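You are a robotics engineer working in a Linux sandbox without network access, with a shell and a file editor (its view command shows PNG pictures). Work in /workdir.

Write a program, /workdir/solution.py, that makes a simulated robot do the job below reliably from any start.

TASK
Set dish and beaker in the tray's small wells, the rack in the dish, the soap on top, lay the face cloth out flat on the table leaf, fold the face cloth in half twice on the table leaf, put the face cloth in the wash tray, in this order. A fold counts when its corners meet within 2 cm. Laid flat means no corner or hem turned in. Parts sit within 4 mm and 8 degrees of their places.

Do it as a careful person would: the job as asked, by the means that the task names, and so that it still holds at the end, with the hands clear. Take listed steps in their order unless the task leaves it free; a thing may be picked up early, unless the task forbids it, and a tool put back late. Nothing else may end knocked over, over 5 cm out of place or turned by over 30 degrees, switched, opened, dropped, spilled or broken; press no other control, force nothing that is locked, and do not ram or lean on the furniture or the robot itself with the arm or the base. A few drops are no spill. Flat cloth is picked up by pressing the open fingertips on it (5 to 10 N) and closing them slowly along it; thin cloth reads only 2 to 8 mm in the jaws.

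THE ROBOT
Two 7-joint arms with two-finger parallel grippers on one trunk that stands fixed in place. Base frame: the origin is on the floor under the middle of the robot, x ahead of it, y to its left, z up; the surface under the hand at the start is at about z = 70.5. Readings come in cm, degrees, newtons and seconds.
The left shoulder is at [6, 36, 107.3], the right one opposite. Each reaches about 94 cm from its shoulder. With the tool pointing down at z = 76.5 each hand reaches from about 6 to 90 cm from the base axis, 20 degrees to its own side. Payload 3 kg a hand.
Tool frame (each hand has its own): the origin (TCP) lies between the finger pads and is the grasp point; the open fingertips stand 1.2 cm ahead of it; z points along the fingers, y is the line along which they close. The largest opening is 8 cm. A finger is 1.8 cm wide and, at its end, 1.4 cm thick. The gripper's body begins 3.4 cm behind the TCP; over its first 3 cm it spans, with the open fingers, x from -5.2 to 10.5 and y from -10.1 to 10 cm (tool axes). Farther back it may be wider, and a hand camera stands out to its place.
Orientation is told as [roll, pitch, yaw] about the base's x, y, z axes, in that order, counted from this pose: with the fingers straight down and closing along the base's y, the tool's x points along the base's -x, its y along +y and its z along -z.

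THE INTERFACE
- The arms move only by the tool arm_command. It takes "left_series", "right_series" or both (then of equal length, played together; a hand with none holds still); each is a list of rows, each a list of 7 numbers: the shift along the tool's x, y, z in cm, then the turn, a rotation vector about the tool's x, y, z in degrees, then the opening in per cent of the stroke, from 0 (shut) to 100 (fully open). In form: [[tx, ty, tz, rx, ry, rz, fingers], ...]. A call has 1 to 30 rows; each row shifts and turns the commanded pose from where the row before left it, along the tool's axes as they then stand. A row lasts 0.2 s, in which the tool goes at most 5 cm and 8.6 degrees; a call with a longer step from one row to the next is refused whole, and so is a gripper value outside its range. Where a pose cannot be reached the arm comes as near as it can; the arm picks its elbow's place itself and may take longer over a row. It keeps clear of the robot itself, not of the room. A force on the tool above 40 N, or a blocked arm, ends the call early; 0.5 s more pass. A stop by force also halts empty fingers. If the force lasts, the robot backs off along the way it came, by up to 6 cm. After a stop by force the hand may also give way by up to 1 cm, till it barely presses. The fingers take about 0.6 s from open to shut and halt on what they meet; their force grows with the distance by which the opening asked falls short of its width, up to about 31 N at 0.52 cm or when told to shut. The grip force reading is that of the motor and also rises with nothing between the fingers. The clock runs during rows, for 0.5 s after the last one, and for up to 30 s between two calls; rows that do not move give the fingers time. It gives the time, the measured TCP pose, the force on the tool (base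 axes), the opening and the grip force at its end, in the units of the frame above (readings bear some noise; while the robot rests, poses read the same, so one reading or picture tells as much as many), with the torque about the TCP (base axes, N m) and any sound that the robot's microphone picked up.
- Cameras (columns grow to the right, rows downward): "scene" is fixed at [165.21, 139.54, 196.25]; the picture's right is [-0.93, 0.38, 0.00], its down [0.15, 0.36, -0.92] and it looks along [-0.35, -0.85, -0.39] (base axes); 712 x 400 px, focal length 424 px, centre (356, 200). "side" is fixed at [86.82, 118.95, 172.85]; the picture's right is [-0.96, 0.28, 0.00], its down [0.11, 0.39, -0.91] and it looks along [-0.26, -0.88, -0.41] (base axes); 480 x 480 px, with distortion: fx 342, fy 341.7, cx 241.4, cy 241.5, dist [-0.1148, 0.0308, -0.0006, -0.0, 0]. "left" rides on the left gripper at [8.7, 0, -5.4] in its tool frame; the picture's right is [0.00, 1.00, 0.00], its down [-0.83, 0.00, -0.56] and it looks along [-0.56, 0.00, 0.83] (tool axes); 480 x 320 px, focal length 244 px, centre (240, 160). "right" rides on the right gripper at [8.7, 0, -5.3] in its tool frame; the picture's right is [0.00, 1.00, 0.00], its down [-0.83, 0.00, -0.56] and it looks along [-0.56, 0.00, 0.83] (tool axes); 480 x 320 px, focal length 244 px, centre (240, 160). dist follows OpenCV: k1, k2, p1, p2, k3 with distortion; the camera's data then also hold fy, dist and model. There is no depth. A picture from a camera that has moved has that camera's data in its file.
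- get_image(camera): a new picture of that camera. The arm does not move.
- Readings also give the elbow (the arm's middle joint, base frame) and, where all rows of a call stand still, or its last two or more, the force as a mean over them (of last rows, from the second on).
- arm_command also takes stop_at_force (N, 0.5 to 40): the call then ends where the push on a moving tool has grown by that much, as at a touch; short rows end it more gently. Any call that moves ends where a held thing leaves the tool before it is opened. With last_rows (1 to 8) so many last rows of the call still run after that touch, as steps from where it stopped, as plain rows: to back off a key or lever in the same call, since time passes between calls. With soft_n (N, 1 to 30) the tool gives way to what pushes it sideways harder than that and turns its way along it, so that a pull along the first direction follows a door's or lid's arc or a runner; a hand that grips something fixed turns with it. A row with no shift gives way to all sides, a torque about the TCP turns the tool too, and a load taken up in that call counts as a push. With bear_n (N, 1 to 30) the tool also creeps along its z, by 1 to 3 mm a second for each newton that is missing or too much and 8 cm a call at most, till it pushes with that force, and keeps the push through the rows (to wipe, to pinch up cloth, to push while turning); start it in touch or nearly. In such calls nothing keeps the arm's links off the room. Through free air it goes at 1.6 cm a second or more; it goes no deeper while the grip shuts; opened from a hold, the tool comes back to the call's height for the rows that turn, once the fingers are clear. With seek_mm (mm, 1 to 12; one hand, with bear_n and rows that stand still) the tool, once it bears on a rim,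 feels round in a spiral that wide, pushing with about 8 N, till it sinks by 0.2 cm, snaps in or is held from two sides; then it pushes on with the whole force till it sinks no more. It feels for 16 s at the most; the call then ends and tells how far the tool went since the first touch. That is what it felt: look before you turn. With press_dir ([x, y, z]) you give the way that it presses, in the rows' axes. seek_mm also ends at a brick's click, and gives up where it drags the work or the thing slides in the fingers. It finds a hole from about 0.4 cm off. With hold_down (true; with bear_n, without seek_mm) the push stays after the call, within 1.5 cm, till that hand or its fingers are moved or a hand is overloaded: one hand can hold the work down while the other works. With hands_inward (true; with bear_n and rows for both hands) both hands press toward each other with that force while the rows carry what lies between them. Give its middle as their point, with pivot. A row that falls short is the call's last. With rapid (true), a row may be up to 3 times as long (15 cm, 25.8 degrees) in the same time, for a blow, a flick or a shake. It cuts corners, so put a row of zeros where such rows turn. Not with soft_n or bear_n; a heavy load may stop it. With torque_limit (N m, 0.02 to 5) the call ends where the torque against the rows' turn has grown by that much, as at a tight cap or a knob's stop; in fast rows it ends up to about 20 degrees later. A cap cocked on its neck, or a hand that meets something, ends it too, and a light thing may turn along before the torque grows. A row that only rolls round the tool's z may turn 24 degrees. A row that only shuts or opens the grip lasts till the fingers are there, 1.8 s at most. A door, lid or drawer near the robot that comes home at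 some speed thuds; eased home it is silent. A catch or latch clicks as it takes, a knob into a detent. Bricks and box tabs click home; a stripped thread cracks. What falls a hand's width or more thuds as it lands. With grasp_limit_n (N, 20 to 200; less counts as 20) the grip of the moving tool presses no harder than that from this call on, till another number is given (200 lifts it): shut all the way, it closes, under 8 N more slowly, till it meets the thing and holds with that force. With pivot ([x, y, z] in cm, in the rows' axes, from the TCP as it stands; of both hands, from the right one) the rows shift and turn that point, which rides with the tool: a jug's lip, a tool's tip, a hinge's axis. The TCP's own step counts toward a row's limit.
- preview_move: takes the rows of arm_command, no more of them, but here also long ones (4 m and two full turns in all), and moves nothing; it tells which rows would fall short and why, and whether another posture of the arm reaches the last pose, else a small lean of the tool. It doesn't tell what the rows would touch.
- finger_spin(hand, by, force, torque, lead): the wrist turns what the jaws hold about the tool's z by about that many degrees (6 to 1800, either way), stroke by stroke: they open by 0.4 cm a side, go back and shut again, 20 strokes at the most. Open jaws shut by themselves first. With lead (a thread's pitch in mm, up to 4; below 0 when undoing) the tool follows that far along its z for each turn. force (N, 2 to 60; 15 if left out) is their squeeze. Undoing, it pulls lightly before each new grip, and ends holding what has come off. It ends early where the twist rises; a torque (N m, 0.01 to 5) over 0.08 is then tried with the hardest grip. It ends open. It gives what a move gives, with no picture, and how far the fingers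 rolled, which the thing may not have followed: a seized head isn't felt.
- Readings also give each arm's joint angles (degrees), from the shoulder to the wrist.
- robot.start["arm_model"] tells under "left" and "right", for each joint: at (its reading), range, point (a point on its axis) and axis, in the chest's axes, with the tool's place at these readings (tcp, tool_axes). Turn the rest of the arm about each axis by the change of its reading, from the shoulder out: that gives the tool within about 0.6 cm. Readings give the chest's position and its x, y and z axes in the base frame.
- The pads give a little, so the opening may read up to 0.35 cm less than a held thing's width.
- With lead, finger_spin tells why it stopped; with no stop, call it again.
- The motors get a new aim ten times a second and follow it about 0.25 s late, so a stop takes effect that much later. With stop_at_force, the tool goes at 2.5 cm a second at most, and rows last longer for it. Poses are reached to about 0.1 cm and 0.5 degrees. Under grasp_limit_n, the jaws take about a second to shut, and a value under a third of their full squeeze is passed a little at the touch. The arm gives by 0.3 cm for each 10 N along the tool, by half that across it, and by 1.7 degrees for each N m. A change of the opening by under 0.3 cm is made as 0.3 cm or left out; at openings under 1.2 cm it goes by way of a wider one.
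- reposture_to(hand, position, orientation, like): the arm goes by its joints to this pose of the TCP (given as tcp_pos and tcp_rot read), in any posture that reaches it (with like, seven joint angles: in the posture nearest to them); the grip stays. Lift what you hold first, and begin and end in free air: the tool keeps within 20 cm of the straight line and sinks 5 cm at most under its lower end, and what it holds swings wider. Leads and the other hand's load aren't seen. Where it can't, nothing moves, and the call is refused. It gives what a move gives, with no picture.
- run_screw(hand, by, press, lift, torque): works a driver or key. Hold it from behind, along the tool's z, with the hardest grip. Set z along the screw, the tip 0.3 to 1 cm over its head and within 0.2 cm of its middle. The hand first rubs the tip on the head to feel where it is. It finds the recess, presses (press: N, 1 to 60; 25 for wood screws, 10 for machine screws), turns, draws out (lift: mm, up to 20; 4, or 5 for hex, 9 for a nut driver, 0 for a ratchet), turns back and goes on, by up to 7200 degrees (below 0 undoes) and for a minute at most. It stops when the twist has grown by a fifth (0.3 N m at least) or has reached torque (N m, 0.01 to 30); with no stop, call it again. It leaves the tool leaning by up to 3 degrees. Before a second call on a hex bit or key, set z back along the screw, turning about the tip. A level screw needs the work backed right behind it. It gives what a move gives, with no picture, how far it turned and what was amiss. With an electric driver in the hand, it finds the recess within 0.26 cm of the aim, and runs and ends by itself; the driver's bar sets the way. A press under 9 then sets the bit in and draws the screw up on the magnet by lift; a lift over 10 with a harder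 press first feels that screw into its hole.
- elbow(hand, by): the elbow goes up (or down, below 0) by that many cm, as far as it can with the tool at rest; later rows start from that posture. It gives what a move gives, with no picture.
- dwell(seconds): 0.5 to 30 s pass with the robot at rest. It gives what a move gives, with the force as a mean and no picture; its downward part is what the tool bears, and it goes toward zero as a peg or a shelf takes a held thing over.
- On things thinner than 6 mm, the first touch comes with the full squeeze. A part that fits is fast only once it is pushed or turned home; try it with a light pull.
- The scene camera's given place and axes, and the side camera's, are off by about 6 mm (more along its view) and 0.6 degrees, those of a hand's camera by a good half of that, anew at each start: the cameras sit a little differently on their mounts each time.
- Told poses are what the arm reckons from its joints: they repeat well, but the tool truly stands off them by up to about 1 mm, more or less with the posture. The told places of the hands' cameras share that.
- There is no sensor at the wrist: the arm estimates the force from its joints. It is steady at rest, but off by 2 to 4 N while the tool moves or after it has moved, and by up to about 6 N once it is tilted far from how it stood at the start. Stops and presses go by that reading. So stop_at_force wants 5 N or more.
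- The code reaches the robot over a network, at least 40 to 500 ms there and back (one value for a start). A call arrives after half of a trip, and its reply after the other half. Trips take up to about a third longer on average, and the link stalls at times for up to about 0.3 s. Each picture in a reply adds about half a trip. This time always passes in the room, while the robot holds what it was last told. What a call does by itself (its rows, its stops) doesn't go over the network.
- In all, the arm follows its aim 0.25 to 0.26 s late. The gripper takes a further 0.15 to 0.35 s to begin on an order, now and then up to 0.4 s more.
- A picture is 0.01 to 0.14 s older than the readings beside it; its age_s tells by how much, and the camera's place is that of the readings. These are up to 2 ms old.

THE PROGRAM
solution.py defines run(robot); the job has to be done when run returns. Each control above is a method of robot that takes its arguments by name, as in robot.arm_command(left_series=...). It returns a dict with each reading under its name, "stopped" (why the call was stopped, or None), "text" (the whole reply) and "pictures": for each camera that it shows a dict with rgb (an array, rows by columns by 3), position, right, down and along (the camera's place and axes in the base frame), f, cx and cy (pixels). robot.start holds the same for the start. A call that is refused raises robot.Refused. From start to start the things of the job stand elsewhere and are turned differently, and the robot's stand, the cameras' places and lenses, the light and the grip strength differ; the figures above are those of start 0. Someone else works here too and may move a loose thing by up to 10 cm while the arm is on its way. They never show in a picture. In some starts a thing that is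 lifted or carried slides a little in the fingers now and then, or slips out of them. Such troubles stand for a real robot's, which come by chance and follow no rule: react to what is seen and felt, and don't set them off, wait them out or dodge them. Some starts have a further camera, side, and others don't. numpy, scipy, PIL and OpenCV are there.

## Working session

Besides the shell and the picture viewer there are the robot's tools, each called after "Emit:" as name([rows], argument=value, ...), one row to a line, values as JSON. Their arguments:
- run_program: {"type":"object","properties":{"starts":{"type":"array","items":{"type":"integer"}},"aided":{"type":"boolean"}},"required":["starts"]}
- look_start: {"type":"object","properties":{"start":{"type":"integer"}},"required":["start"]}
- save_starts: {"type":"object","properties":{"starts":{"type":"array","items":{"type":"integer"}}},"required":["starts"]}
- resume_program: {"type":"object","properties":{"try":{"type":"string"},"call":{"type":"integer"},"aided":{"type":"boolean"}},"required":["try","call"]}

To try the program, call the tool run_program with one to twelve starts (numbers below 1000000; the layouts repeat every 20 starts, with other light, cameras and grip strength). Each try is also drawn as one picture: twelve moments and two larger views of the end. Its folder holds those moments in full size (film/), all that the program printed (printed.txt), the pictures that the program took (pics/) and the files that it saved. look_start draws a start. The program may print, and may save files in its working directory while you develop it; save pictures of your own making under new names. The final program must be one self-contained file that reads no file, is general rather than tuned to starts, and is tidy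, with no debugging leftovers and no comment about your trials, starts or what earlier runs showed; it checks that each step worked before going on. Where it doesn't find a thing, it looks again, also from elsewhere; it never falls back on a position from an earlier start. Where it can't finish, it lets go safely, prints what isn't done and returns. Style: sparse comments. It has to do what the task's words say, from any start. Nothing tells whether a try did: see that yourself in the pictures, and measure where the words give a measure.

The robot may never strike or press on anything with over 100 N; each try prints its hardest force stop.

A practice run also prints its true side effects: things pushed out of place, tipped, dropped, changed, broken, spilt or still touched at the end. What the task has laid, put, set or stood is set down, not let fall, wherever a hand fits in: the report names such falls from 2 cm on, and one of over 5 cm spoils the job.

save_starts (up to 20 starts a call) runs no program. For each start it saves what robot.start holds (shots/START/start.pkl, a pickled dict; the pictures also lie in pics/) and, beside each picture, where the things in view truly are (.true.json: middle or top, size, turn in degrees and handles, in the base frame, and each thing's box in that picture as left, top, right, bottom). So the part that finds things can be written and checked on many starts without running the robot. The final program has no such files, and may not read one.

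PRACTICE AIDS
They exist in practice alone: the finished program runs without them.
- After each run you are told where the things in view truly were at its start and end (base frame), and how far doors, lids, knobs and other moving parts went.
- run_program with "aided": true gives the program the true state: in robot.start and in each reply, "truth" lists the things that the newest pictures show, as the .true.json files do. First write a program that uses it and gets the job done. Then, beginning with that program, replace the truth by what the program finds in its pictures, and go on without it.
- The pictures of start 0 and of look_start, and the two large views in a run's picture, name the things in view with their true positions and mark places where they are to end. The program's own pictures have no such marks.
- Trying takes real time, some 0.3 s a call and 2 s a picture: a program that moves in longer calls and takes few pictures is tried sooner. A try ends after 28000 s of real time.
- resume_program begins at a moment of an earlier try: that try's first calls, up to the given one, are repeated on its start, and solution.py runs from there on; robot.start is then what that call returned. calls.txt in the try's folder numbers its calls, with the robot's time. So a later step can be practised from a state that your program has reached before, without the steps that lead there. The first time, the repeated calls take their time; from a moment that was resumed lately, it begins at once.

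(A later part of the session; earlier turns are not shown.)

View /workdir/v/a.png

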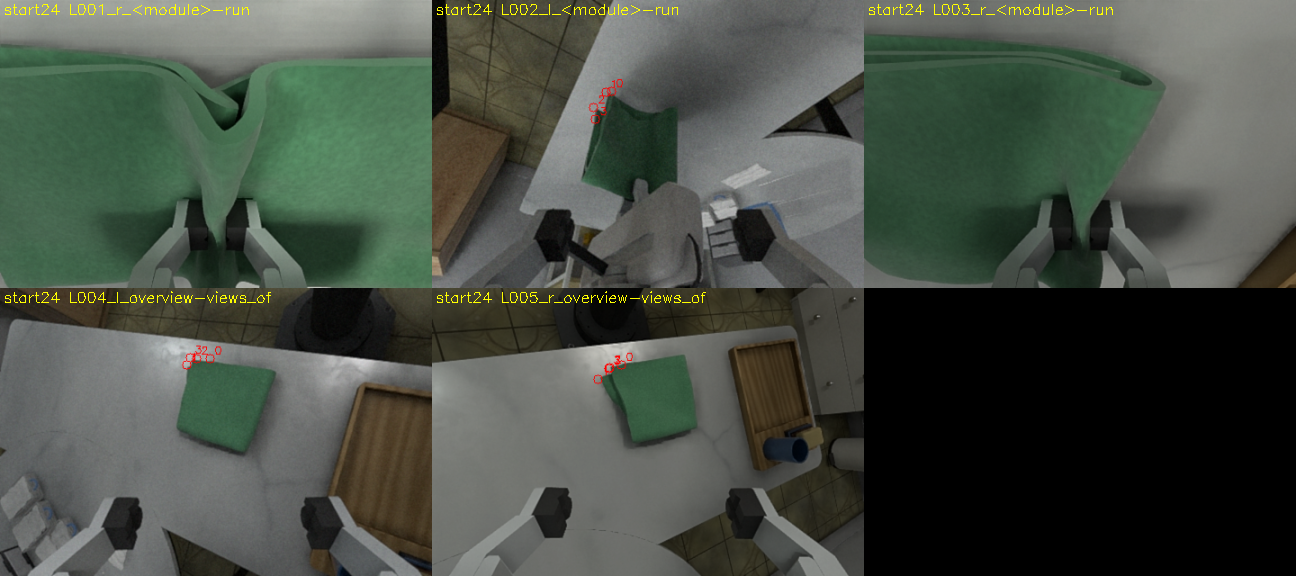

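```bash
cd /workdir; wc -l src/*; cat b.sh; cat src/00_head.py src/20_motion.py
```

```text
   112 src/00_head.py
   290 src/10_vision.py
   204 src/20_motion.py
   354 src/30_parts.py
   482 src/40_cloth.py
    56 src/base0.py
    29 src/clog.py
    31 src/devwrap.py
    33 src/e1.py
    17 src/e10.py
     1 src/e11.py
    30 src/e12.py
    17 src/e13.py
    31 src/e14.py
    24 src/e15.py
    24 src/e2.py
    24 src/e3.py
    30 src/e4.py
    21 src/e5.py
    41 src/e6.py
    23 src/e7.py
    18 src/e8.py
    20 src/e9.py
     9 src/ecommon.py
    86 src/old40.txt
   448 src/old40_027.txt
     5 src/r0.py
    23 src/w1.py
     8 src/w2.py
  2491 total
#!/bin/sh
cd /workdir/src && cat 00_head.py 10_vision.py 20_motion.py 30_parts.py $( [ -f 40_cloth.py ] && echo 40_cloth.py ) devwrap.py "$@" > ../solution.py && python3 -m py_compile ../solution.py
"""Set up the wash tray: seat the small parts, then spread, fold and stow the face cloth.

Lengths are in cm and angles in degrees, in the robot's base frame.
"""
from collections import namedtuple
from contextlib import suppress
from copy import copy
from itertools import product

import cv2
import numpy as np
from scipy import ndimage
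from scipy.optimize import least_squares
from scipy.spatial.transform import Rotation

TABLE = 70.5
HANDS = ("left", "right")
SIDE = {"left": 1.0, "right": -1.0}
OTHER = {"left": "right", "right": "left"}
UP = np.array([0.0, 0.0, 1.0])

STROKE = 8.0
TIP = 1.25
CAMERA_AT = np.array([8.7, 0.0, -5.35])
CAMERA_ALONG = np.array([-0.562, 0.0, 0.827])
CAMERA_DOWN = np.array([-0.827, 0.0, -0.562])
NADIR_PITCH = 34.0

Shape = namedtuple("Shape", "name colour length width height corner bevel glossy")
TRAY = Shape("tray", "tan", 29.0, 21.0, 2.0, 1.1, 0.1, False)
DISH = Shape("dish", "blue", 9.0, 5.8, 2.4, 0.5, 0.1, True)
BEAKER = Shape("beaker", "blue", 5.4, 5.4, 8.0, 2.7, 0.05, True)
RACK = Shape("rack", "brown", 7.8, 4.6, 1.6, 0.15, 0.08, False)
SOAP = Shape("soap", "yellow", 6.8, 4.2, 2.2, 0.5, 0.4, False)
OBLONG_WELL = Shape("oblong well", "hole", 9.2, 6.0, 1.4, 0.1, 0.0, True)
ROUND_WELL = Shape("round well", "hole", 5.6, 5.6, 1.4, 2.8, 0.0, True)

# Hue (angle of log B/G against log R/G), its tolerance, and the least saturation.
COLOURS = {
    "blue": (143, 32, 0.22),
    "green": (-147, 30, 0.2),
    "yellow": (-74, 11, 0.2),
    "tan": (-61, 13, 0.28),
    "brown": (-37, 17, 0.24),
}


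class Failed(Exception):
    """A step that could not be completed."""


def unit(v):
    v = np.asarray(v, float)
    return v / max(np.linalg.norm(v), 1e-9)


def dist(a, b):
    return float(np.linalg.norm(np.asarray(a)[:2] - np.asarray(b)[:2]))


def heading(v):
    return float(np.degrees(np.arctan2(v[1], v[0])))


def direction(angle):
    return np.array([np.cos(np.radians(angle)), np.sin(np.radians(angle))])


def across(v):
    return np.array([-v[1], v[0]])


def wrap(angle, period=360.0):
    return (angle + period / 2) % period - period / 2


def at(xy, z):
    return np.array([xy[0], xy[1], z], float)


def turn(axis, angle):
    return Rotation.from_rotvec(unit(axis) * np.radians(angle)).as_matrix()


def tool_axes(yaw=0.0, pitch=0.0, roll=0.0):
    angles = Rotation.from_euler("xyz", [roll, pitch, yaw], degrees=True)
    return angles.as_matrix() @ np.diag([-1.0, 1.0, -1.0])


class Pose:
    """Where a rigid thing is: the middle of its underside, and its axes."""

    def __init__(self, foot, axes):
        self.foot = np.array(foot, float)
        self.axes = turn(UP, axes) if np.isscalar(axes) else axes

    @property
    def yaw(self):
        return heading(self.axes[:, 0])

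    @property
    def tilt(self):
        return float(np.degrees(np.arccos(np.clip(self.axes[2, 2], -1, 1))))

    def point(self, local):
        return self.foot + np.asarray(local, float) @ self.axes.T

    def nudged(self, delta):
        spin = Rotation.from_rotvec(np.radians(delta[3:])).as_matrix()
        return Pose(self.point(delta[:3]), self.axes @ spin)


# ---------------------------------------------------------------- arms

SHORTEST, LONGEST = 23.3, 69.0


def shoulder(hand):
    return np.array([6.0, 36.0 * SIDE[hand], 107.3])


def twist(hand, position, axes):
    """The tool's yaw, unwrapped to the side on which the wrist joint can get there."""
    middle = heading(position - shoulder(hand)) - 45 * SIDE[hand]
    return middle + wrap(heading(axes[:, 1]) - 90 - middle)


def stretch(hand, position, axes):
    """The distance from the shoulder to the wrist."""
    z = axes[:, 2]
    back = shoulder(hand) - position + 20.7 * z
    return np.linalg.norm(back - 8.8 * unit(back - (back @ z) * z))


def strain(hand, position, axes):
    """Below 0 where the arm reaches the pose with room to spare; grows with the shortfall."""
    roll = twist(hand, position, axes) - heading(position - shoulder(hand)) + 45 * SIDE[hand]
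    return max(stretch(hand, position, axes) - LONGEST, (abs(roll) - 148) / 3)


def leant(hand, position, axes, hinge=None, longest=LONGEST):
    """The pose, leant as little as keeps the arm from being cramped or overstretched."""
    outward = at(across(position[:2] - shoulder(hand)[:2]), 0)
    hinge = outward if hinge is None else hinge * np.sign(hinge @ outward)
    cramped = stretch(hand, position, axes) < SHORTEST
    for lean in range(26):
        leaning = turn(hinge, lean if cramped else -lean) @ axes
        if SHORTEST <= stretch(hand, position, leaning) <= longest:
            break
    return position, leaning


def blend(hand, start, end, share):
    """A pose part of the way between two, turning the way round that the wrist allows."""
    yaws = [twist(hand, *pose) for pose in (start, end)]
    first, last = (turn(UP, -yaw) @ pose[1] for yaw, pose in zip(yaws, (start, end)))
    swing = Rotation.from_matrix(last @ first.T).as_rotvec()
    lean = Rotation.from_rotvec(share * swing).as_matrix()
    axes = turn(UP, yaws[0] + share * (yaws[1] - yaws[0])) @ lean @ first
    return start[0] + share * (end[0] - start[0]), axes


def angle_between(first, second):
    return float(np.degrees(Rotation.from_matrix(first.T @ second).magnitude()))


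def vantage(hand, target, distance, yaw, pitch, roll=0.0):
    """The tool pose that shows a point from as steeply above as the arm's reach allows."""
    poses = []
    for lean in np.arange(pitch, -30, -7):
        axes = tool_axes(yaw, lean, roll)
        camera = target - distance * (axes @ (CAMERA_ALONG - 0.12 * CAMERA_DOWN))
        poses.append((camera - axes @ CAMERA_AT, axes))
    return min(poses, key=lambda pose: max(strain(hand, *pose), 0))


def parked(hand):
    return np.array([40.0, 52.0 * SIDE[hand], 100.0]), tool_axes()


class Arms:
    """Moves, grips and pictures in base coordinates."""

    def __init__(self, robot):
        self.robot = robot
        self.state = dict(robot.start)
        self.opening = {hand: self.gap(hand) for hand in HANDS}
        self.cameras = {hand: Camera() for hand in HANDS}
        self.easy = {hand: list(self.state[hand + "_joint angles"]) for hand in HANDS}

    def pose(self, hand):
        roll, pitch, yaw = self.state[hand + "_tcp_rot"]
        return np.array(self.state[hand + "_tcp_pos"], float), tool_axes(yaw, pitch, roll)

    def gap(self, hand):
        return self.state[hand + "_finger_gap"]

    def force(self, hand):
        return np.array(self.state[hand + "_force"], float)

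    def look(self, hand):
        picture = self.robot.get_image(camera=hand)["pictures"][hand]
        return View(picture, self.cameras[hand], self.gap(hand))

    def send(self, rows, **options):
        """Play rows; False if something ended them early."""
        for first in range(0, len(next(iter(rows.values()))), 30):
            series = {hand + "_series": r[first:first + 30] for hand, r in rows.items()}
            try:
                self.state.update(self.robot.arm_command(**series, **options))
            except self.robot.Refused as refusal:
                raise Failed(f"a move was refused: {refusal}")
            if self.state["stopped"]:
                return False
        return True

    def percent(self, hand):
        return float(np.clip(100 * self.opening[hand] / STROKE, 0, 100))

    def move(self, paths, speed=4.5, ease=1.0, settle=0, **options):
        """Take hands along equally long lists of poses, at `speed` cm a row.

        Returns whether they all arrived.
        """
        paths = {hand: [self.pose(hand)] + list(path) for hand, path in paths.items()}
        for hand, path in paths.items():
            paths[hand] = path[:1] + [leant(hand, *blend(hand, a, b, share), longest=np.inf)
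                                      for a, b in zip(path, path[1:]) for share in np.arange(1, 11) / 10]
        legs = 1e-4
        for hand, path in paths.items():
            legs = np.maximum(legs, [
                max(np.linalg.norm(b[0] - a[0]) / speed,
                    angle_between(a[1], blend(hand, a, b, 0.1)[1]) / 0.75)
                for a, b in zip(path, path[1:])])
        knots = np.r_[0, np.cumsum(legs)]
        count = int(np.ceil(knots[-1] + ease))
        pace = np.minimum(1, np.minimum(np.arange(1, count + 1), np.arange(count, 0, -1)) / (ease + 1))
        while knots[-1] > pace.sum():
            pace = np.insert(pace, len(pace) // 2, min(1, pace.max() + 1 / (ease + 1)))
        places = np.interp(np.cumsum(pace) / pace.sum() * knots[-1], knots, np.arange(len(knots)))
        rows = {}
        for hand, path in paths.items():
            rows[hand], (position, axes) = [], path[0]
            for place in np.r_[places, [places[-1]] * settle]:
                leg = min(int(place), len(path) - 2)
                goal, goal_axes = blend(hand, path[leg], path[leg + 1], place - leg)
                spin = Rotation.from_matrix(axes.T @ goal_axes).as_rotvec(degrees=True)
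                rows[hand].append([*map(float, (goal - position) @ axes), *map(float, spin),
                                   self.percent(hand)])
                position, axes = goal, goal_axes
        return self.send(rows, **options) and all(
            np.linalg.norm(self.pose(hand)[0] - path[-1][0]) < 1.2
            and angle_between(self.pose(hand)[1], path[-1][1]) < 4 for hand, path in paths.items())

    def grip(self, openings, rows=3, drift=None, **options):
        """Bring the fingers to these openings (cm) evenly over so many rows, while the hands drift."""
        series = {hand: [] for hand in openings}
        for hand, opening in openings.items():
            step = (drift[hand] @ self.pose(hand)[1] / rows).tolist() if drift else [0.0] * 3
            for self.opening[hand] in np.linspace(self.gap(hand), opening, rows + 1)[1:]:
                series[hand].append(step + [0.0] * 3 + [self.percent(hand)])
        return self.send(series, **options)

    def shift(self, shifts, **options):
        return self.move({hand: [(self.pose(hand)[0] + by, self.pose(hand)[1])]
                          for hand, by in shifts.items()}, **options)

    def travel(self, goals, height=TABLE + 13, **options):
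        """Go to poses with empty hands, keeping above `height` on the way."""
        paths = {}
        for hand, (goal, goal_axes) in goals.items():
            position, axes = self.pose(hand)
            paths[hand] = [(at(position, max(position[2], height)), axes),
                           (at(goal, max(goal[2], height)), goal_axes), (goal, goal_axes)]
        return self.move(paths, **options)

    def reach(self, goals):
        """Travel; where the arms get in a tangle, unwind them and try once more."""
        if self.travel(goals):
            return True
        for hand in sorted(HANDS, key=lambda hand: -SIDE[hand] * self.pose(hand)[0][1]):
            position, axes = self.pose(hand)
            self.move({hand: [(at((max(position[0], 42), position[1]), max(position[2], TABLE + 28)), axes)]})
            if self.pose(hand)[0][2] > TABLE + 22:
                with suppress(self.robot.Refused):
                    self.state.update(self.robot.reposture_to(
                        hand=hand, position=parked(hand)[0].tolist(), orientation=[0, 0, 0], like=self.easy[hand]))
        return self.travel(goals)

    def go(self, hand, goal):
        """Send one empty hand to a pose while the other one makes room."""
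        goals = {hand: goal}
        if dist(self.pose(OTHER[hand])[0], parked(OTHER[hand])[0]) > 2:
            goals[OTHER[hand]] = parked(OTHER[hand])
        return self.reach(goals)

    def inspect(self, hand, target, distance, yaw=0.0, pitch=NADIR_PITCH):
        self.opening[hand] = STROKE
        self.go(hand, vantage(hand, target, distance, yaw, pitch))
        return self.look(hand)

    def lower(self, hand, z, speed=0.3):
        """Go straight down to a height or to a touch; returns how far it fell short.

        The force reading is noisy, so a touch counts only if it is felt twice.
        """
        position, axes = self.pose(hand)
        short = np.inf
        for limit in (6, 7, 8, 9):
            self.move({hand: [(at(position, z), axes)]}, speed=speed, ease=0, stop_at_force=limit)
            before, short = short, self.pose(hand)[0][2] - z
            if short < 0.2 or before - short < 0.25:
                break
        return short
```

```bash
cd /workdir; cat src/40_cloth.py
```

```text
# ---------------------------------------------------------------- the face cloth: seeing it

CLOTH_SIDE = 29.7
LAYER = 0.4

# A point of the cloth's outline: `along` is its place on the way round, `flaw` grows
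# the less it looks like one of the cloth's own corners lying flat.
Corner = namedtuple("Corner", "tip outward angle along flaw")


def line_through(points):
    middle = points.mean(axis=0)
    way = np.linalg.svd(points - middle)[2][0]
    return middle, way * np.sign(way @ (points[-1] - points[0]) or 1)


def meeting(first, second):
    """Where two lines, each a point and a direction, cross."""
    normal = across(second[1])
    return first[0] + first[1] * ((second[0] - first[0]) @ normal) / (first[1] @ normal or 1e-9)


class Patch:
    """The cloth's outline at height z, as far as the views agree on it."""

    SPACING = 0.25

    def __init__(self, views, low, high, z):
        self.grid = grid = Grid(low, high, 0.15)
        green, seen = grid.merge(views, z, lambda v: v.colour("green"))
        green = cv2.GaussianBlur((green * (seen > 0.5)).astype(np.float32), (0, 0), 1)
        solid = (green > np.where(seen > 1.5, 0.62, 0.5)).astype(np.uint8)
        contours = cv2.findContours(solid, cv2.RETR_EXTERNAL, cv2.CHAIN_APPROX_NONE)[0]
        contour = max(contours, key=cv2.contourArea, default=np.zeros((1, 1, 2), np.int32))
        self.mask = cv2.fillPoly(np.zeros_like(solid), [contour], 1) > 0
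        self.area = self.mask.sum() * grid.step ** 2
        self.middle = grid.xy[self.mask].mean(axis=0)
        self.whole = bool((seen[ndimage.binary_dilation(self.mask, iterations=4)] > 0.5).all())
        first, last = (grid.merge([view], z, lambda v: v.colour("green"))[0] for view in (views[0], views[-1]))
        self.parallax = abs(first - last) * (seen > 1.9)
        light = np.log(grid.merge(views, z, lambda v: v.smooth[..., 1])[0] + 0.02).astype(np.float32)
        self.shading = cv2.GaussianBlur(light, (0, 0), 1.5)
        self.inner = ndimage.binary_erosion(self.mask, iterations=5)
        self.rucked = self.shadow_area(views, z)

        points = ndimage.gaussian_filter1d(grid.low + grid.step * contour[:, 0, ::-1], 1.5, axis=0, mode="wrap")
        if (across(points.T).T * np.roll(points, -1, axis=0)).sum() < 0:
            points = points[::-1]
        closed = np.vstack([points, points[:1]])
        way = np.r_[0, np.cumsum(np.linalg.norm(np.diff(closed, axis=0), axis=1))]
        self.length = way[-1]
        self.along = np.arange(0, self.length + 1e-6, self.SPACING)
        self.points = np.c_[np.interp(self.along, way, closed[:, 0]), np.interp(self.along, way, closed[:, 1])]
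        back, ahead = self.points - self.point(self.along - 1.25), self.point(self.along + 1.25) - self.points
        self.bend = np.degrees(np.arctan2((across(back.T).T * ahead).sum(axis=1), (back * ahead).sum(axis=1)))

    def shadow_area(self, views, z):
        """The area, well inside the outline, where the light changes as it does at a ruck or a hem."""
        steep = False
        for view in views:
            light, seen = self.grid.merge([view], z, lambda v: v.smooth[..., 1])
            slope = ndimage.gaussian_gradient_magnitude(np.log(light + 0.02), 1.5) / self.grid.step
            steep |= (slope > 0.33) & (ndimage.minimum_filter(seen, 11) > 0.99)
        return (steep & ndimage.binary_erosion(self.mask, iterations=13)).sum() * self.grid.step ** 2

    def point(self, along):
        return self.points[np.round(np.asarray(along) / self.SPACING).astype(int) % len(self.points)]

    def features(self, along):
        """The outline near a place, read as two straight sides that meet."""
        spot = self.point(along)
        sides = [self.point(along + sign * np.linspace(0.8, 3.8, 13)) for sign in (-1, 1)]
        lines = [line_through(side) for side in sides]
        angle = (heading(lines[0][1]) - heading(lines[1][1])) % 360
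        tip = meeting(*lines) if 35 < angle < 135 else spot
        wavy = max(abs((side - middle) @ across(way)).max() for side, (middle, way) in zip(sides, lines))
        radius = np.linalg.norm(self.grid.xy - spot, axis=2)
        raised = self.parallax[radius < 3.5].sum() * self.grid.step ** 2 / 7
        shades = self.shading[self.inner & (radius < 4.5)]
        return (tip if dist(tip, spot) < 0.9 else spot, -direction(heading(lines[1][1]) + angle / 2), angle,
                dist(tip, spot), wavy, raised, shades.std() if len(shades) > 20 else 0.3)

    def corner_at(self, along):
        tip, outward, angle, blunt, wavy, raised, uneven = self.features(along)
        flaw = (min(max(abs(angle - 88) - 8, 0) / 15, 2.5) + 2 * min(max(blunt - 0.6, 0), 0.7)
                + 4 * max(wavy - 0.12, 0) + 2 * max(raised - 0.2, 0) + 6 * max(uneven - 0.06, 0))
        return Corner(tip, outward, angle, along, flaw)

    def corners(self):
        bend = ndimage.gaussian_filter1d(self.bend, 1, mode="wrap")
        peaks = (bend == ndimage.maximum_filter1d(bend, 15, mode="wrap")) & (bend > 35)
        return [self.corner_at(along) for along in self.along[peaks]]

    def kinks(self, first, second):
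        """The length of the shorter way round between two corners, and its sharpest bend."""
        span = wrap(second.along - first.along, self.length)
        inside = abs(wrap(self.along - first.along - span / 2, self.length)) < abs(span) / 2 - 2.5
        return abs(span), abs(self.bend[inside]).max(initial=0)

    def quad(self):
        """The corners of the four-sided figure that fits the outline, and the worst misfit.

        They run near left, near right, far right, far left.
        """
        box = cv2.boxPoints(cv2.minAreaRect(self.points.astype(np.float32))).astype(float)
        box = np.array(sorted(box, key=lambda p: (heading(p - box.mean(axis=0)) - 90) % 360))
        for _ in range(2):
            lines = []
            for start, end in zip(box, np.roll(box, -1, axis=0)):
                way, length = unit(end - start), dist(start, end)
                place, depth = (self.points - start) @ way, (self.points - start) @ across(way)
                near = (abs(place - length / 2) < length / 2 - 1.2) & (depth < 3)
                lines.append(line_through(self.points[near]) if near.sum() > 5 else (start, way))
            box = np.array([meeting(lines[k - 1], lines[k]) for k in range(4)])
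        rim = np.linspace(box, np.roll(box, -1, axis=0), 40).reshape(-1, 1, 2)
        gaps = np.linalg.norm(rim - self.points, axis=2)
        return box, max(gaps.min(axis=1).max(), gaps.min(axis=0).max())


def side_lengths(quad):
    """Of the near, right, far and left sides."""
    return np.linalg.norm(np.roll(quad, -1, axis=0) - quad, axis=1)


# ---------------------------------------------------------------- the face cloth: handling it

# How far in from the edge a pinch is made, how wide it starts, and through how many layers.
Pinch = namedtuple("Pinch", "inset opening layers")
CORNER_PINCH = Pinch(2.2, 3.8, 1)
TOP_PINCH = Pinch(2.0, 3.3, 1)
END_PINCH = Pinch(2.4, 4.1, 2)
SPINE_PINCH = Pinch(3.9, 6.5, 4)
TOUCH = TABLE + TIP + 0.3
# The stages of the work, and the width and depth of the outline at each.
FLAT, HALVED, QUARTERED, STOWED = range(4)
OUTLINES = {FLAT: (29.4, 29.4), HALVED: (30.0, 14.9), QUARTERED: (15.3, 15.0), STOWED: (14.6, 15.2)}
TAUT_WIDTH = 25.5
# The hands' way as they lay the cloth: along the sweep from the leaf's middle, and height.
# The level stretch drags the lower hem a little, so that it trails instead of tucking under.
HANGING = (-20.0, 32.0)
SWEEP = ((-18.5, 26.0), (-10.5, 25.2), (-2.3, 19.5), (6.3, 10.3), (10.7, 5.0), (13.4, 2.3))


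def widened(pinch, extra):
    return Pinch(pinch.inset + extra / 2, pinch.opening + extra, pinch.layers)


def facing(outward):
    """Tool axes that close across this direction, with the camera on its side."""
    return tool_axes(heading(outward) + 180)


def corner_grip(hand, corner):
    """The tool pose that pinches up a ridge along a corner's diagonal."""
    axes = facing(corner.outward)
    return leant(hand, at(corner.tip - CORNER_PINCH.inset * corner.outward, TOUCH), axes, axes[:, 1])


def arm_gap(positions):
    """Least distance, seen from above, between one hand and the other hand's arm."""
    return min(np.linalg.norm(np.linspace(shoulder(hand)[:2], positions[hand], 30)
                              - positions[OTHER[hand]], axis=1).min() for hand in HANDS)


def arch(start, end, height):
    """Points of a half wave from one point over to another."""
    angles = np.linspace(0, np.pi, 11)[1:]
    shares = (1 - np.cos(angles)) / 4 + angles / (2 * np.pi)
    return start + np.outer(shares, end - start) + np.outer(height * np.sin(angles), UP)


class Cloth:
    """Spreads, folds and stows the face cloth."""

    def __init__(self, arms, tray):
        self.arms, self.tray = arms, tray
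        self.home = tray.foot[:2] + (1.0, -35.0)
        self.well = tray.point([*LARGE_WELL, 0])[:2]
        self.middle = self.home + (-6, 4)
        self.shakes = 0

    # ---- looking

    def views_of(self, spot, distance):
        """Pictures of a spot from both sides."""
        arms, target = self.arms, at(spot + (0.5, 0), TABLE)
        arms.opening.update(left=STROKE, right=STROKE)
        poses = {hand: vantage(hand, target, distance, 0, NADIR_PITCH, -SIDE[hand] * 26) for hand in HANDS}
        arms.reach(poses)
        return [arms.look(hand) for hand in HANDS]

    def overview(self, layers=1):
        """Find the whole cloth, first where it was last seen."""
        for spot in (self.middle, self.home, self.home - (0, 30), self.home + (0, 20)):
            for _ in range(2):
                patch = Patch(self.views_of(spot, 42), spot - 40, spot + 40, TABLE + 0.3 + (layers - 1) * LAYER / 2)
                if patch.area < 60:
                    break
                if patch.whole and dist(patch.middle, spot) < 12:
                    self.middle = patch.middle
                    return patch
                spot = patch.middle
        raise Failed("the face cloth was not found")

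    def close_up(self, hand, spot, layers=1):
        return Patch([self.arms.look(hand)], spot - 12, spot + 12, TABLE + 0.3 + (layers - 1) * LAYER / 2)

    def stage(self, patch):
        """How far the work on the cloth has come; None if it lies in no neat shape."""
        quad, misfit = patch.quad()
        if misfit > 1.3 or patch.rucked > 2.5:
            return None
        on_leaf = abs(quad[:, 0] - self.home[0]).max() < 18 and quad[:, 1].max() < self.home[1] + 17
        in_well = abs(quad - self.well).max() < 10
        for stage in [STOWED] if in_well else [FLAT, HALVED, QUARTERED] if on_leaf else [QUARTERED]:
            sides = OUTLINES[stage]
            if abs(side_lengths(quad) - sides * 2).max() < 1.6 and abs(patch.area / np.prod(sides) - 1) < 0.04:
                return stage
        return None

    # ---- gripping

    def hover(self, grips, pinch):
        self.arms.opening.update({hand: pinch.opening for hand in grips})
        goals = {hand: parked(hand) for hand in HANDS}
        goals.update({hand: (position + 8 * UP, axes) for hand, (position, axes) in grips.items()})
        return self.arms.reach(goals)

    def pinch(self, grips, pinch, inward):
        """Press the open fingertips on the cloth and close them along it; whether all hands hold it.

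        The hands give way inward as they close, so that the rest of the cloth stays where it is.
        """
        arms, rise = self.arms, (pinch.layers - 1) * LAYER + 0.6
        arms.move({hand: [(position + (rise + 2.5) * UP, axes)] for hand, (position, axes) in grips.items()}, speed=2)
        down = arms.move({hand: [(position + rise * UP, axes)] for hand, (position, axes) in grips.items()},
                         speed=0.5, ease=0, stop_at_force=12)
        arms.grip({hand: pinch.opening for hand in grips}, rows=4 if down else 14, bear_n=7)
        stroke = (pinch.opening - 0.5 * pinch.layers) / 2
        arms.grip({hand: 1.0 + 0.4 * pinch.layers for hand in grips}, rows=6, bear_n=7, drift={
            hand: at(inward[hand], 0) * abs(axes[:2, 1] @ inward[hand]) * stroke for hand, (_, axes) in grips.items()})
        for _ in range(3):
            if arms.grip({hand: 0 for hand in grips}, rows=3, bear_n=7):
                break
        if all(arms.gap(hand) > 0.38 * pinch.layers - 0.12 for hand in grips):
            return True
        self.let_go(grips, pinch)
        return False

    def take_corners(self, corners, inward, pinch=CORNER_PINCH, grip=corner_grip):
        """Pinch a corner with each of the hands named, after a close look at it."""
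        if not self.hover({hand: grip(hand, corner) for hand, corner in corners.items()}, pinch):
            return False
        grips = {}
        for hand, corner in corners.items():
            patch = self.close_up(hand, corner.tip)
            if patch.area < 10:
                return False
            nearest = patch.corner_at(patch.along[np.linalg.norm(patch.points - corner.tip, axis=1).argmin()])
            seen = min(patch.corners() + [nearest], key=lambda c: dist(c.tip, corner.tip) + 1.5 * (c is nearest))
            if dist(seen.tip, corner.tip) > 2 or seen.outward @ corner.outward < 0.7:
                return False
            grips[hand] = grip(hand, seen)
        return self.pinch(grips, pinch, inward)

    def let_go(self, hands, pinch):
        self.arms.grip({hand: pinch.opening - 0.8 for hand in hands}, rows=1)
        self.arms.shift({hand: 7 * UP for hand in hands}, speed=2)

    def carry(self, paths, pinch, speed=2.2, settle=0):
        """Move the pinched cloth. If that ends early, set down what is still held."""
        arms = self.arms
        if arms.move(paths, speed=speed, settle=settle) and all(arms.gap(hand) > 0.15 for hand in paths):
            return True
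        goals = {}
        for hand in paths:
            position, axes = arms.pose(hand)
            if arms.gap(hand) > 0.15:
                spot = self.on_leaf(position[:2]) if position[2] > TABLE + 10 else position
                goals[hand] = [(at(spot, min(position[2], TOUCH + 3)), axes)]
        if goals:
            arms.move(goals, speed=2.2)
        self.let_go(paths, pinch)
        return False

    def on_leaf(self, spot):
        return np.clip(spot, self.home - (9, 25), self.home + (9, 12))

    # ---- spreading

    def grip_cost(self, hand, corner):
        position, axes = corner_grip(hand, corner)
        brink = abs(position[0] - self.home[0]) - 16.5
        crowding = max(position[1] - self.home[1] - 20.5, 13.5 - dist(position, self.tray.point([*SEATS[BEAKER].spot, 0])))
        return corner.flaw + 3 * sum(max(excess, 0) for excess in (strain(hand, position, axes), brink, crowding))

    def best_pair(self, patch):
        """The two points of the outline, by hand, that most likely are the ends of one hem."""
        corners = patch.corners()
        corners += [patch.corner_at(along) for along in np.arange(0, patch.length, 2.0)
                    if all(abs(wrap(along - corner.along, patch.length)) > 3.5 for corner in corners)]
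        corners = [corner for corner in corners if corner.angle < 200]
        costs = {hand: [self.grip_cost(hand, corner) for corner in corners] for hand in HANDS}
        options = []
        for (left, left_cost), (right, right_cost) in product(*(zip(corners, costs[hand]) for hand in HANDS)):
            room = arm_gap({"left": left.tip - 2 * left.outward, "right": right.tip - 2 * right.outward})
            if room > 17:
                span, kink = patch.kinks(left, right)
                cost = min(max(abs(span - CLOTH_SIDE) - 1.5, 0) / 3, 3) + min(max(kink - 20, 0) / 25, 1.5)
                options.append((cost + left_cost + right_cost + max(21 - room, 0) / 3, {"left": left, "right": right}))
        return min(options, key=lambda option: option[0], default=(np.inf, None))

    def pull(self, patch):
        """Draw the likeliest corner out from the heap."""
        corners = patch.corners() or [patch.corner_at(0)]
        hand, corner = min(product(HANDS, corners), key=lambda choice:
                           self.grip_cost(*choice) + dist(shoulder(choice[0]), choice[1].tip) / 200)
        if not self.take_corners({hand: corner}, {hand: -corner.outward}):
            return
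        position, axes = self.arms.pose(hand)
        spots = [self.home + offset for offset in product(range(-11, 12), range(-22, 14))]
        goal = min(spots, key=lambda spot: dist(spot, position) + 3 * max(strain(hand, at(spot, TOUCH), axes), 0)
                   + 3 * max(dist(position, patch.middle) + 8 - dist(spot, patch.middle), 0))
        path = [position + 3 * UP, at(goal, TOUCH + 3.5), at(goal, TOUCH + 1)]
        if self.carry({hand: [(point, axes) for point in path]}, CORNER_PINCH):
            self.let_go([hand], CORNER_PINCH)
        self.middle = patch.middle + (goal - position[:2]) / 2

    def shake_out(self, patch, turn_taken):
        """Let the cloth hang from the top layer of a corner, then trail it down along the leaf."""
        corners = patch.corners() or [patch.corner_at(0)]
        choices = [min(((hand, corner) for hand in HANDS), key=lambda choice:
                       self.grip_cost(*choice) + 2 * (choice[0] == "left")) for corner in corners]
        choices.sort(key=lambda choice: self.grip_cost(*choice))
        hand, corner = choices[turn_taken % min(len(choices), 3)]
        if not self.take_corners({hand: corner}, {hand: -corner.outward}, TOP_PINCH):
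            return
        (position, axes), trailing = self.arms.pose(hand), facing((0, SIDE[hand]))
        lane = [self.home + (-2, -8 + SIDE[hand] * y) for y in range(-18, 21)]
        lane = [spot for spot in lane if strain(hand, at(spot, TABLE + 35), trailing) < 0] or lane[-1:]
        path = [(at(position, TABLE + 22), axes)]
        path += [leant(hand, at(lane[0] + share * (lane[-1] - lane[0]), TABLE + height), trailing)
                 for share, height in ((0, 36), (0.2, 30), (0.6, 17), (1, 2.5))]
        if self.carry({hand: path}, CORNER_PINCH):
            self.let_go([hand], CORNER_PINCH)
        self.middle = (lane[0] + lane[-1]) / 2

    def lay(self, patch, corners):
        """Lift the cloth by two points, draw it taut between them and sweep it down on the leaf."""
        arms = self.arms
        if not self.take_corners(corners, {hand: unit(corners[OTHER[hand]].tip - corners[hand].tip) for hand in HANDS}):
            return
        left, right = (arms.pose(hand)[0][:2] for hand in HANDS)
        sweep = 1 if across(left - right) @ (patch.middle - right) > 0 else -1

        def poses(hand, stations):
            early = max(width - 27, 0) / 4
            return [leant(hand, at(self.home + (sweep * (way - early * (way + 20) / 17), 13 - width * (hand == "right")),
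                                   TABLE + height), facing((sweep, SIDE[hand]))) for way, height in stations]

        def tension():
            return (arms.force("right")[1] - arms.force("left")[1]) / 2

        width = min(dist(left, right), TAUT_WIDTH - 1.5)
        lifted = {hand: [(at(arms.pose(hand)[0], TABLE + 20), arms.pose(hand)[1])] + poses(hand, [HANGING])
                  for hand in HANDS}
        if not self.carry(lifted, CORNER_PINCH, speed=3, settle=3):
            return
        slack = min(tension(), 1.5)
        while tension() - slack < 2.2 and width < 37:
            width += 1.0 if width < 27 else 2.0
            if not self.carry({hand: poses(hand, [HANGING]) for hand in HANDS}, CORNER_PINCH, speed=1, settle=2):
                return
        if self.carry({hand: poses(hand, SWEEP) for hand in HANDS}, CORNER_PINCH):
            self.let_go(HANDS, CORNER_PINCH)
        self.middle = self.home

    def spread(self):
        pulls, areas = 0, []
        for _ in range(24):
            patch = self.overview()
            if self.stage(patch) == FLAT:
                return patch
            areas.append(patch.area)
            cost, corners = self.best_pair(patch)
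            stuck = len(areas) > 3 and max(areas[-3:]) < min(areas[-4] + 40, 600)
            if stuck or (patch.area < 480 and patch.quad()[1] < 1.6) or (pulls > 1 and corners is None):
                self.shake_out(patch, self.shakes)
                self.shakes, pulls, areas = self.shakes + 1, 0, []
            elif corners is not None and (cost < (1.5, 3.0, np.inf)[min(pulls, 2)] or patch.area > 600):
                self.lay(patch, corners)
                pulls = 0
            else:
                self.pull(patch)
                pulls += 1
        raise Failed("the face cloth could not be laid flat")

    # ---- folding

    def fold_once(self, patch, extra):
        """Bring the far corners over to the near ones."""
        quad = patch.quad()[0]
        way = (quad[0] + quad[1] - quad[2] - quad[3]) / 2
        ahead, left = -unit(way), unit(quad[0] + quad[3] - quad[1] - quad[2])
        far = {hand: Corner(tip, unit(ahead + SIDE[hand] * left), 90, 0, 0) for hand, tip in zip(HANDS, quad[:1:-1])}

        def hem_grip(hand, corner):
            return at(corner.tip - (1.7 + extra / 2) * ahead - 1.6 * SIDE[hand] * left, TOUCH), facing(SIDE[hand] * left)

        if not self.take_corners(far, {hand: -ahead for hand in HANDS}, widened(CORNER_PINCH, extra), hem_grip):
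            return False
        # The top layer is set a little to the right: on the inside of the second fold, it gains that back.
        way += (7.1 + 2 * extra) * ahead - 0.6 * left
        paths = {}
        for hand in HANDS:
            position, axes = self.arms.pose(hand)
            paths[hand] = [(point, axes) for point in arch(position, at(position[:2] + way, TOUCH + 2.6), 10.5)]
        if not self.carry(paths, CORNER_PINCH):
            return False
        self.let_go(HANDS, CORNER_PINCH)
        self.middle = quad.mean(axis=0) - 6 * ahead
        return True

    def take_side(self, hand, quad, pinch, share=0.5):
        """Pinch the left side, so far along from its near end, after a close look at it."""
        spot, outward = quad[0] + share * (quad[3] - quad[0]), across(unit(quad[3] + quad[2] - quad[0] - quad[1]))
        axes = facing(across(outward))
        if not self.hover({hand: (at(spot - pinch.inset * outward, TOUCH + 2), axes)}, pinch):
            return False
        offsets = self.close_up(hand, spot, pinch.layers).points - spot
        beyond = (offsets @ outward)[(abs(offsets @ across(outward)) < 2.5) & (abs(offsets @ outward) < 3)]
        if len(beyond) < 8 or abs(np.median(beyond)) > 1.5:
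            return False
        return self.pinch({hand: (at(spot + (np.median(beyond) - pinch.inset) * outward, TOUCH), axes)}, pinch,
                          {hand: -outward})

    def fold_again(self, patch, extra):
        """Bring the left end over to the right one, held near its loose corners."""
        quad, share = patch.quad()[0], 0.27
        if not self.take_side("right", quad, widened(END_PINCH, extra), share):
            return False
        position, axes = self.arms.pose("right")
        way = (1 - share) * (quad[1] - quad[0]) + share * (quad[2] - quad[3])
        left = -unit(way)
        end = at(position[:2] + way + (8.1 + 1.5 * extra) * left, TOUCH + 4.4)
        # The hand rolls over with the flap, which would else stay curled back behind the fingers.
        path = [(point, turn(at(across(left), 0), -45 * min((k + 1) / 8, 1)) @ axes)
                for k, point in enumerate(arch(position, end, 9))]
        if not self.carry({"right": path}, END_PINCH):
            return False
        self.let_go(["right"], END_PINCH)
        self.middle = quad.mean(axis=0) - 6 * left
        return True

    def stow(self, patch, extra):
        """Take the folded cloth by its spine and slide it over the rim into the large well."""
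        if not self.take_side("left", patch.quad()[0], widened(SPINE_PINCH, extra)):
            return False
        position, axes = self.arms.pose("left")
        well, square = self.well, tool_axes(self.tray.yaw)
        path = [(at(position[:2] + (0, 2.5), TABLE + 5.5), axes), (at(position[:2] + (0, 7), TABLE + 7), axes)]
        path += [(at(well + (0, y), z), square) for y, z in ((-14, TABLE + 7), (-2, TABLE + 7), (2.5, TABLE + 6), (3.7, TABLE + 3.8))]
        if not self.carry({"left": path}, SPINE_PINCH, speed=2):
            return False
        self.let_go(["left"], SPINE_PINCH)
        self.middle = well
        return True

    def put_away(self):
        """Spread, fold and stow the cloth; where a step goes wrong, begin again."""
        for _ in range(5):
            patch, self.reached, misses = self.spread(), FLAT, 0
            while misses < 4:
                (self.fold_once, self.fold_again, self.stow)[self.reached](patch, 0.3 * misses)
                patch = self.overview(2 if self.reached == FLAT else 4)
                stage = self.stage(patch)
                if stage not in (self.reached, self.reached + 1):
                    break
                self.reached, misses = stage, misses + 1 if stage == self.reached else 0
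                if stage == STOWED:
                    return
        raise Failed("the face cloth could not be folded and stowed")
```

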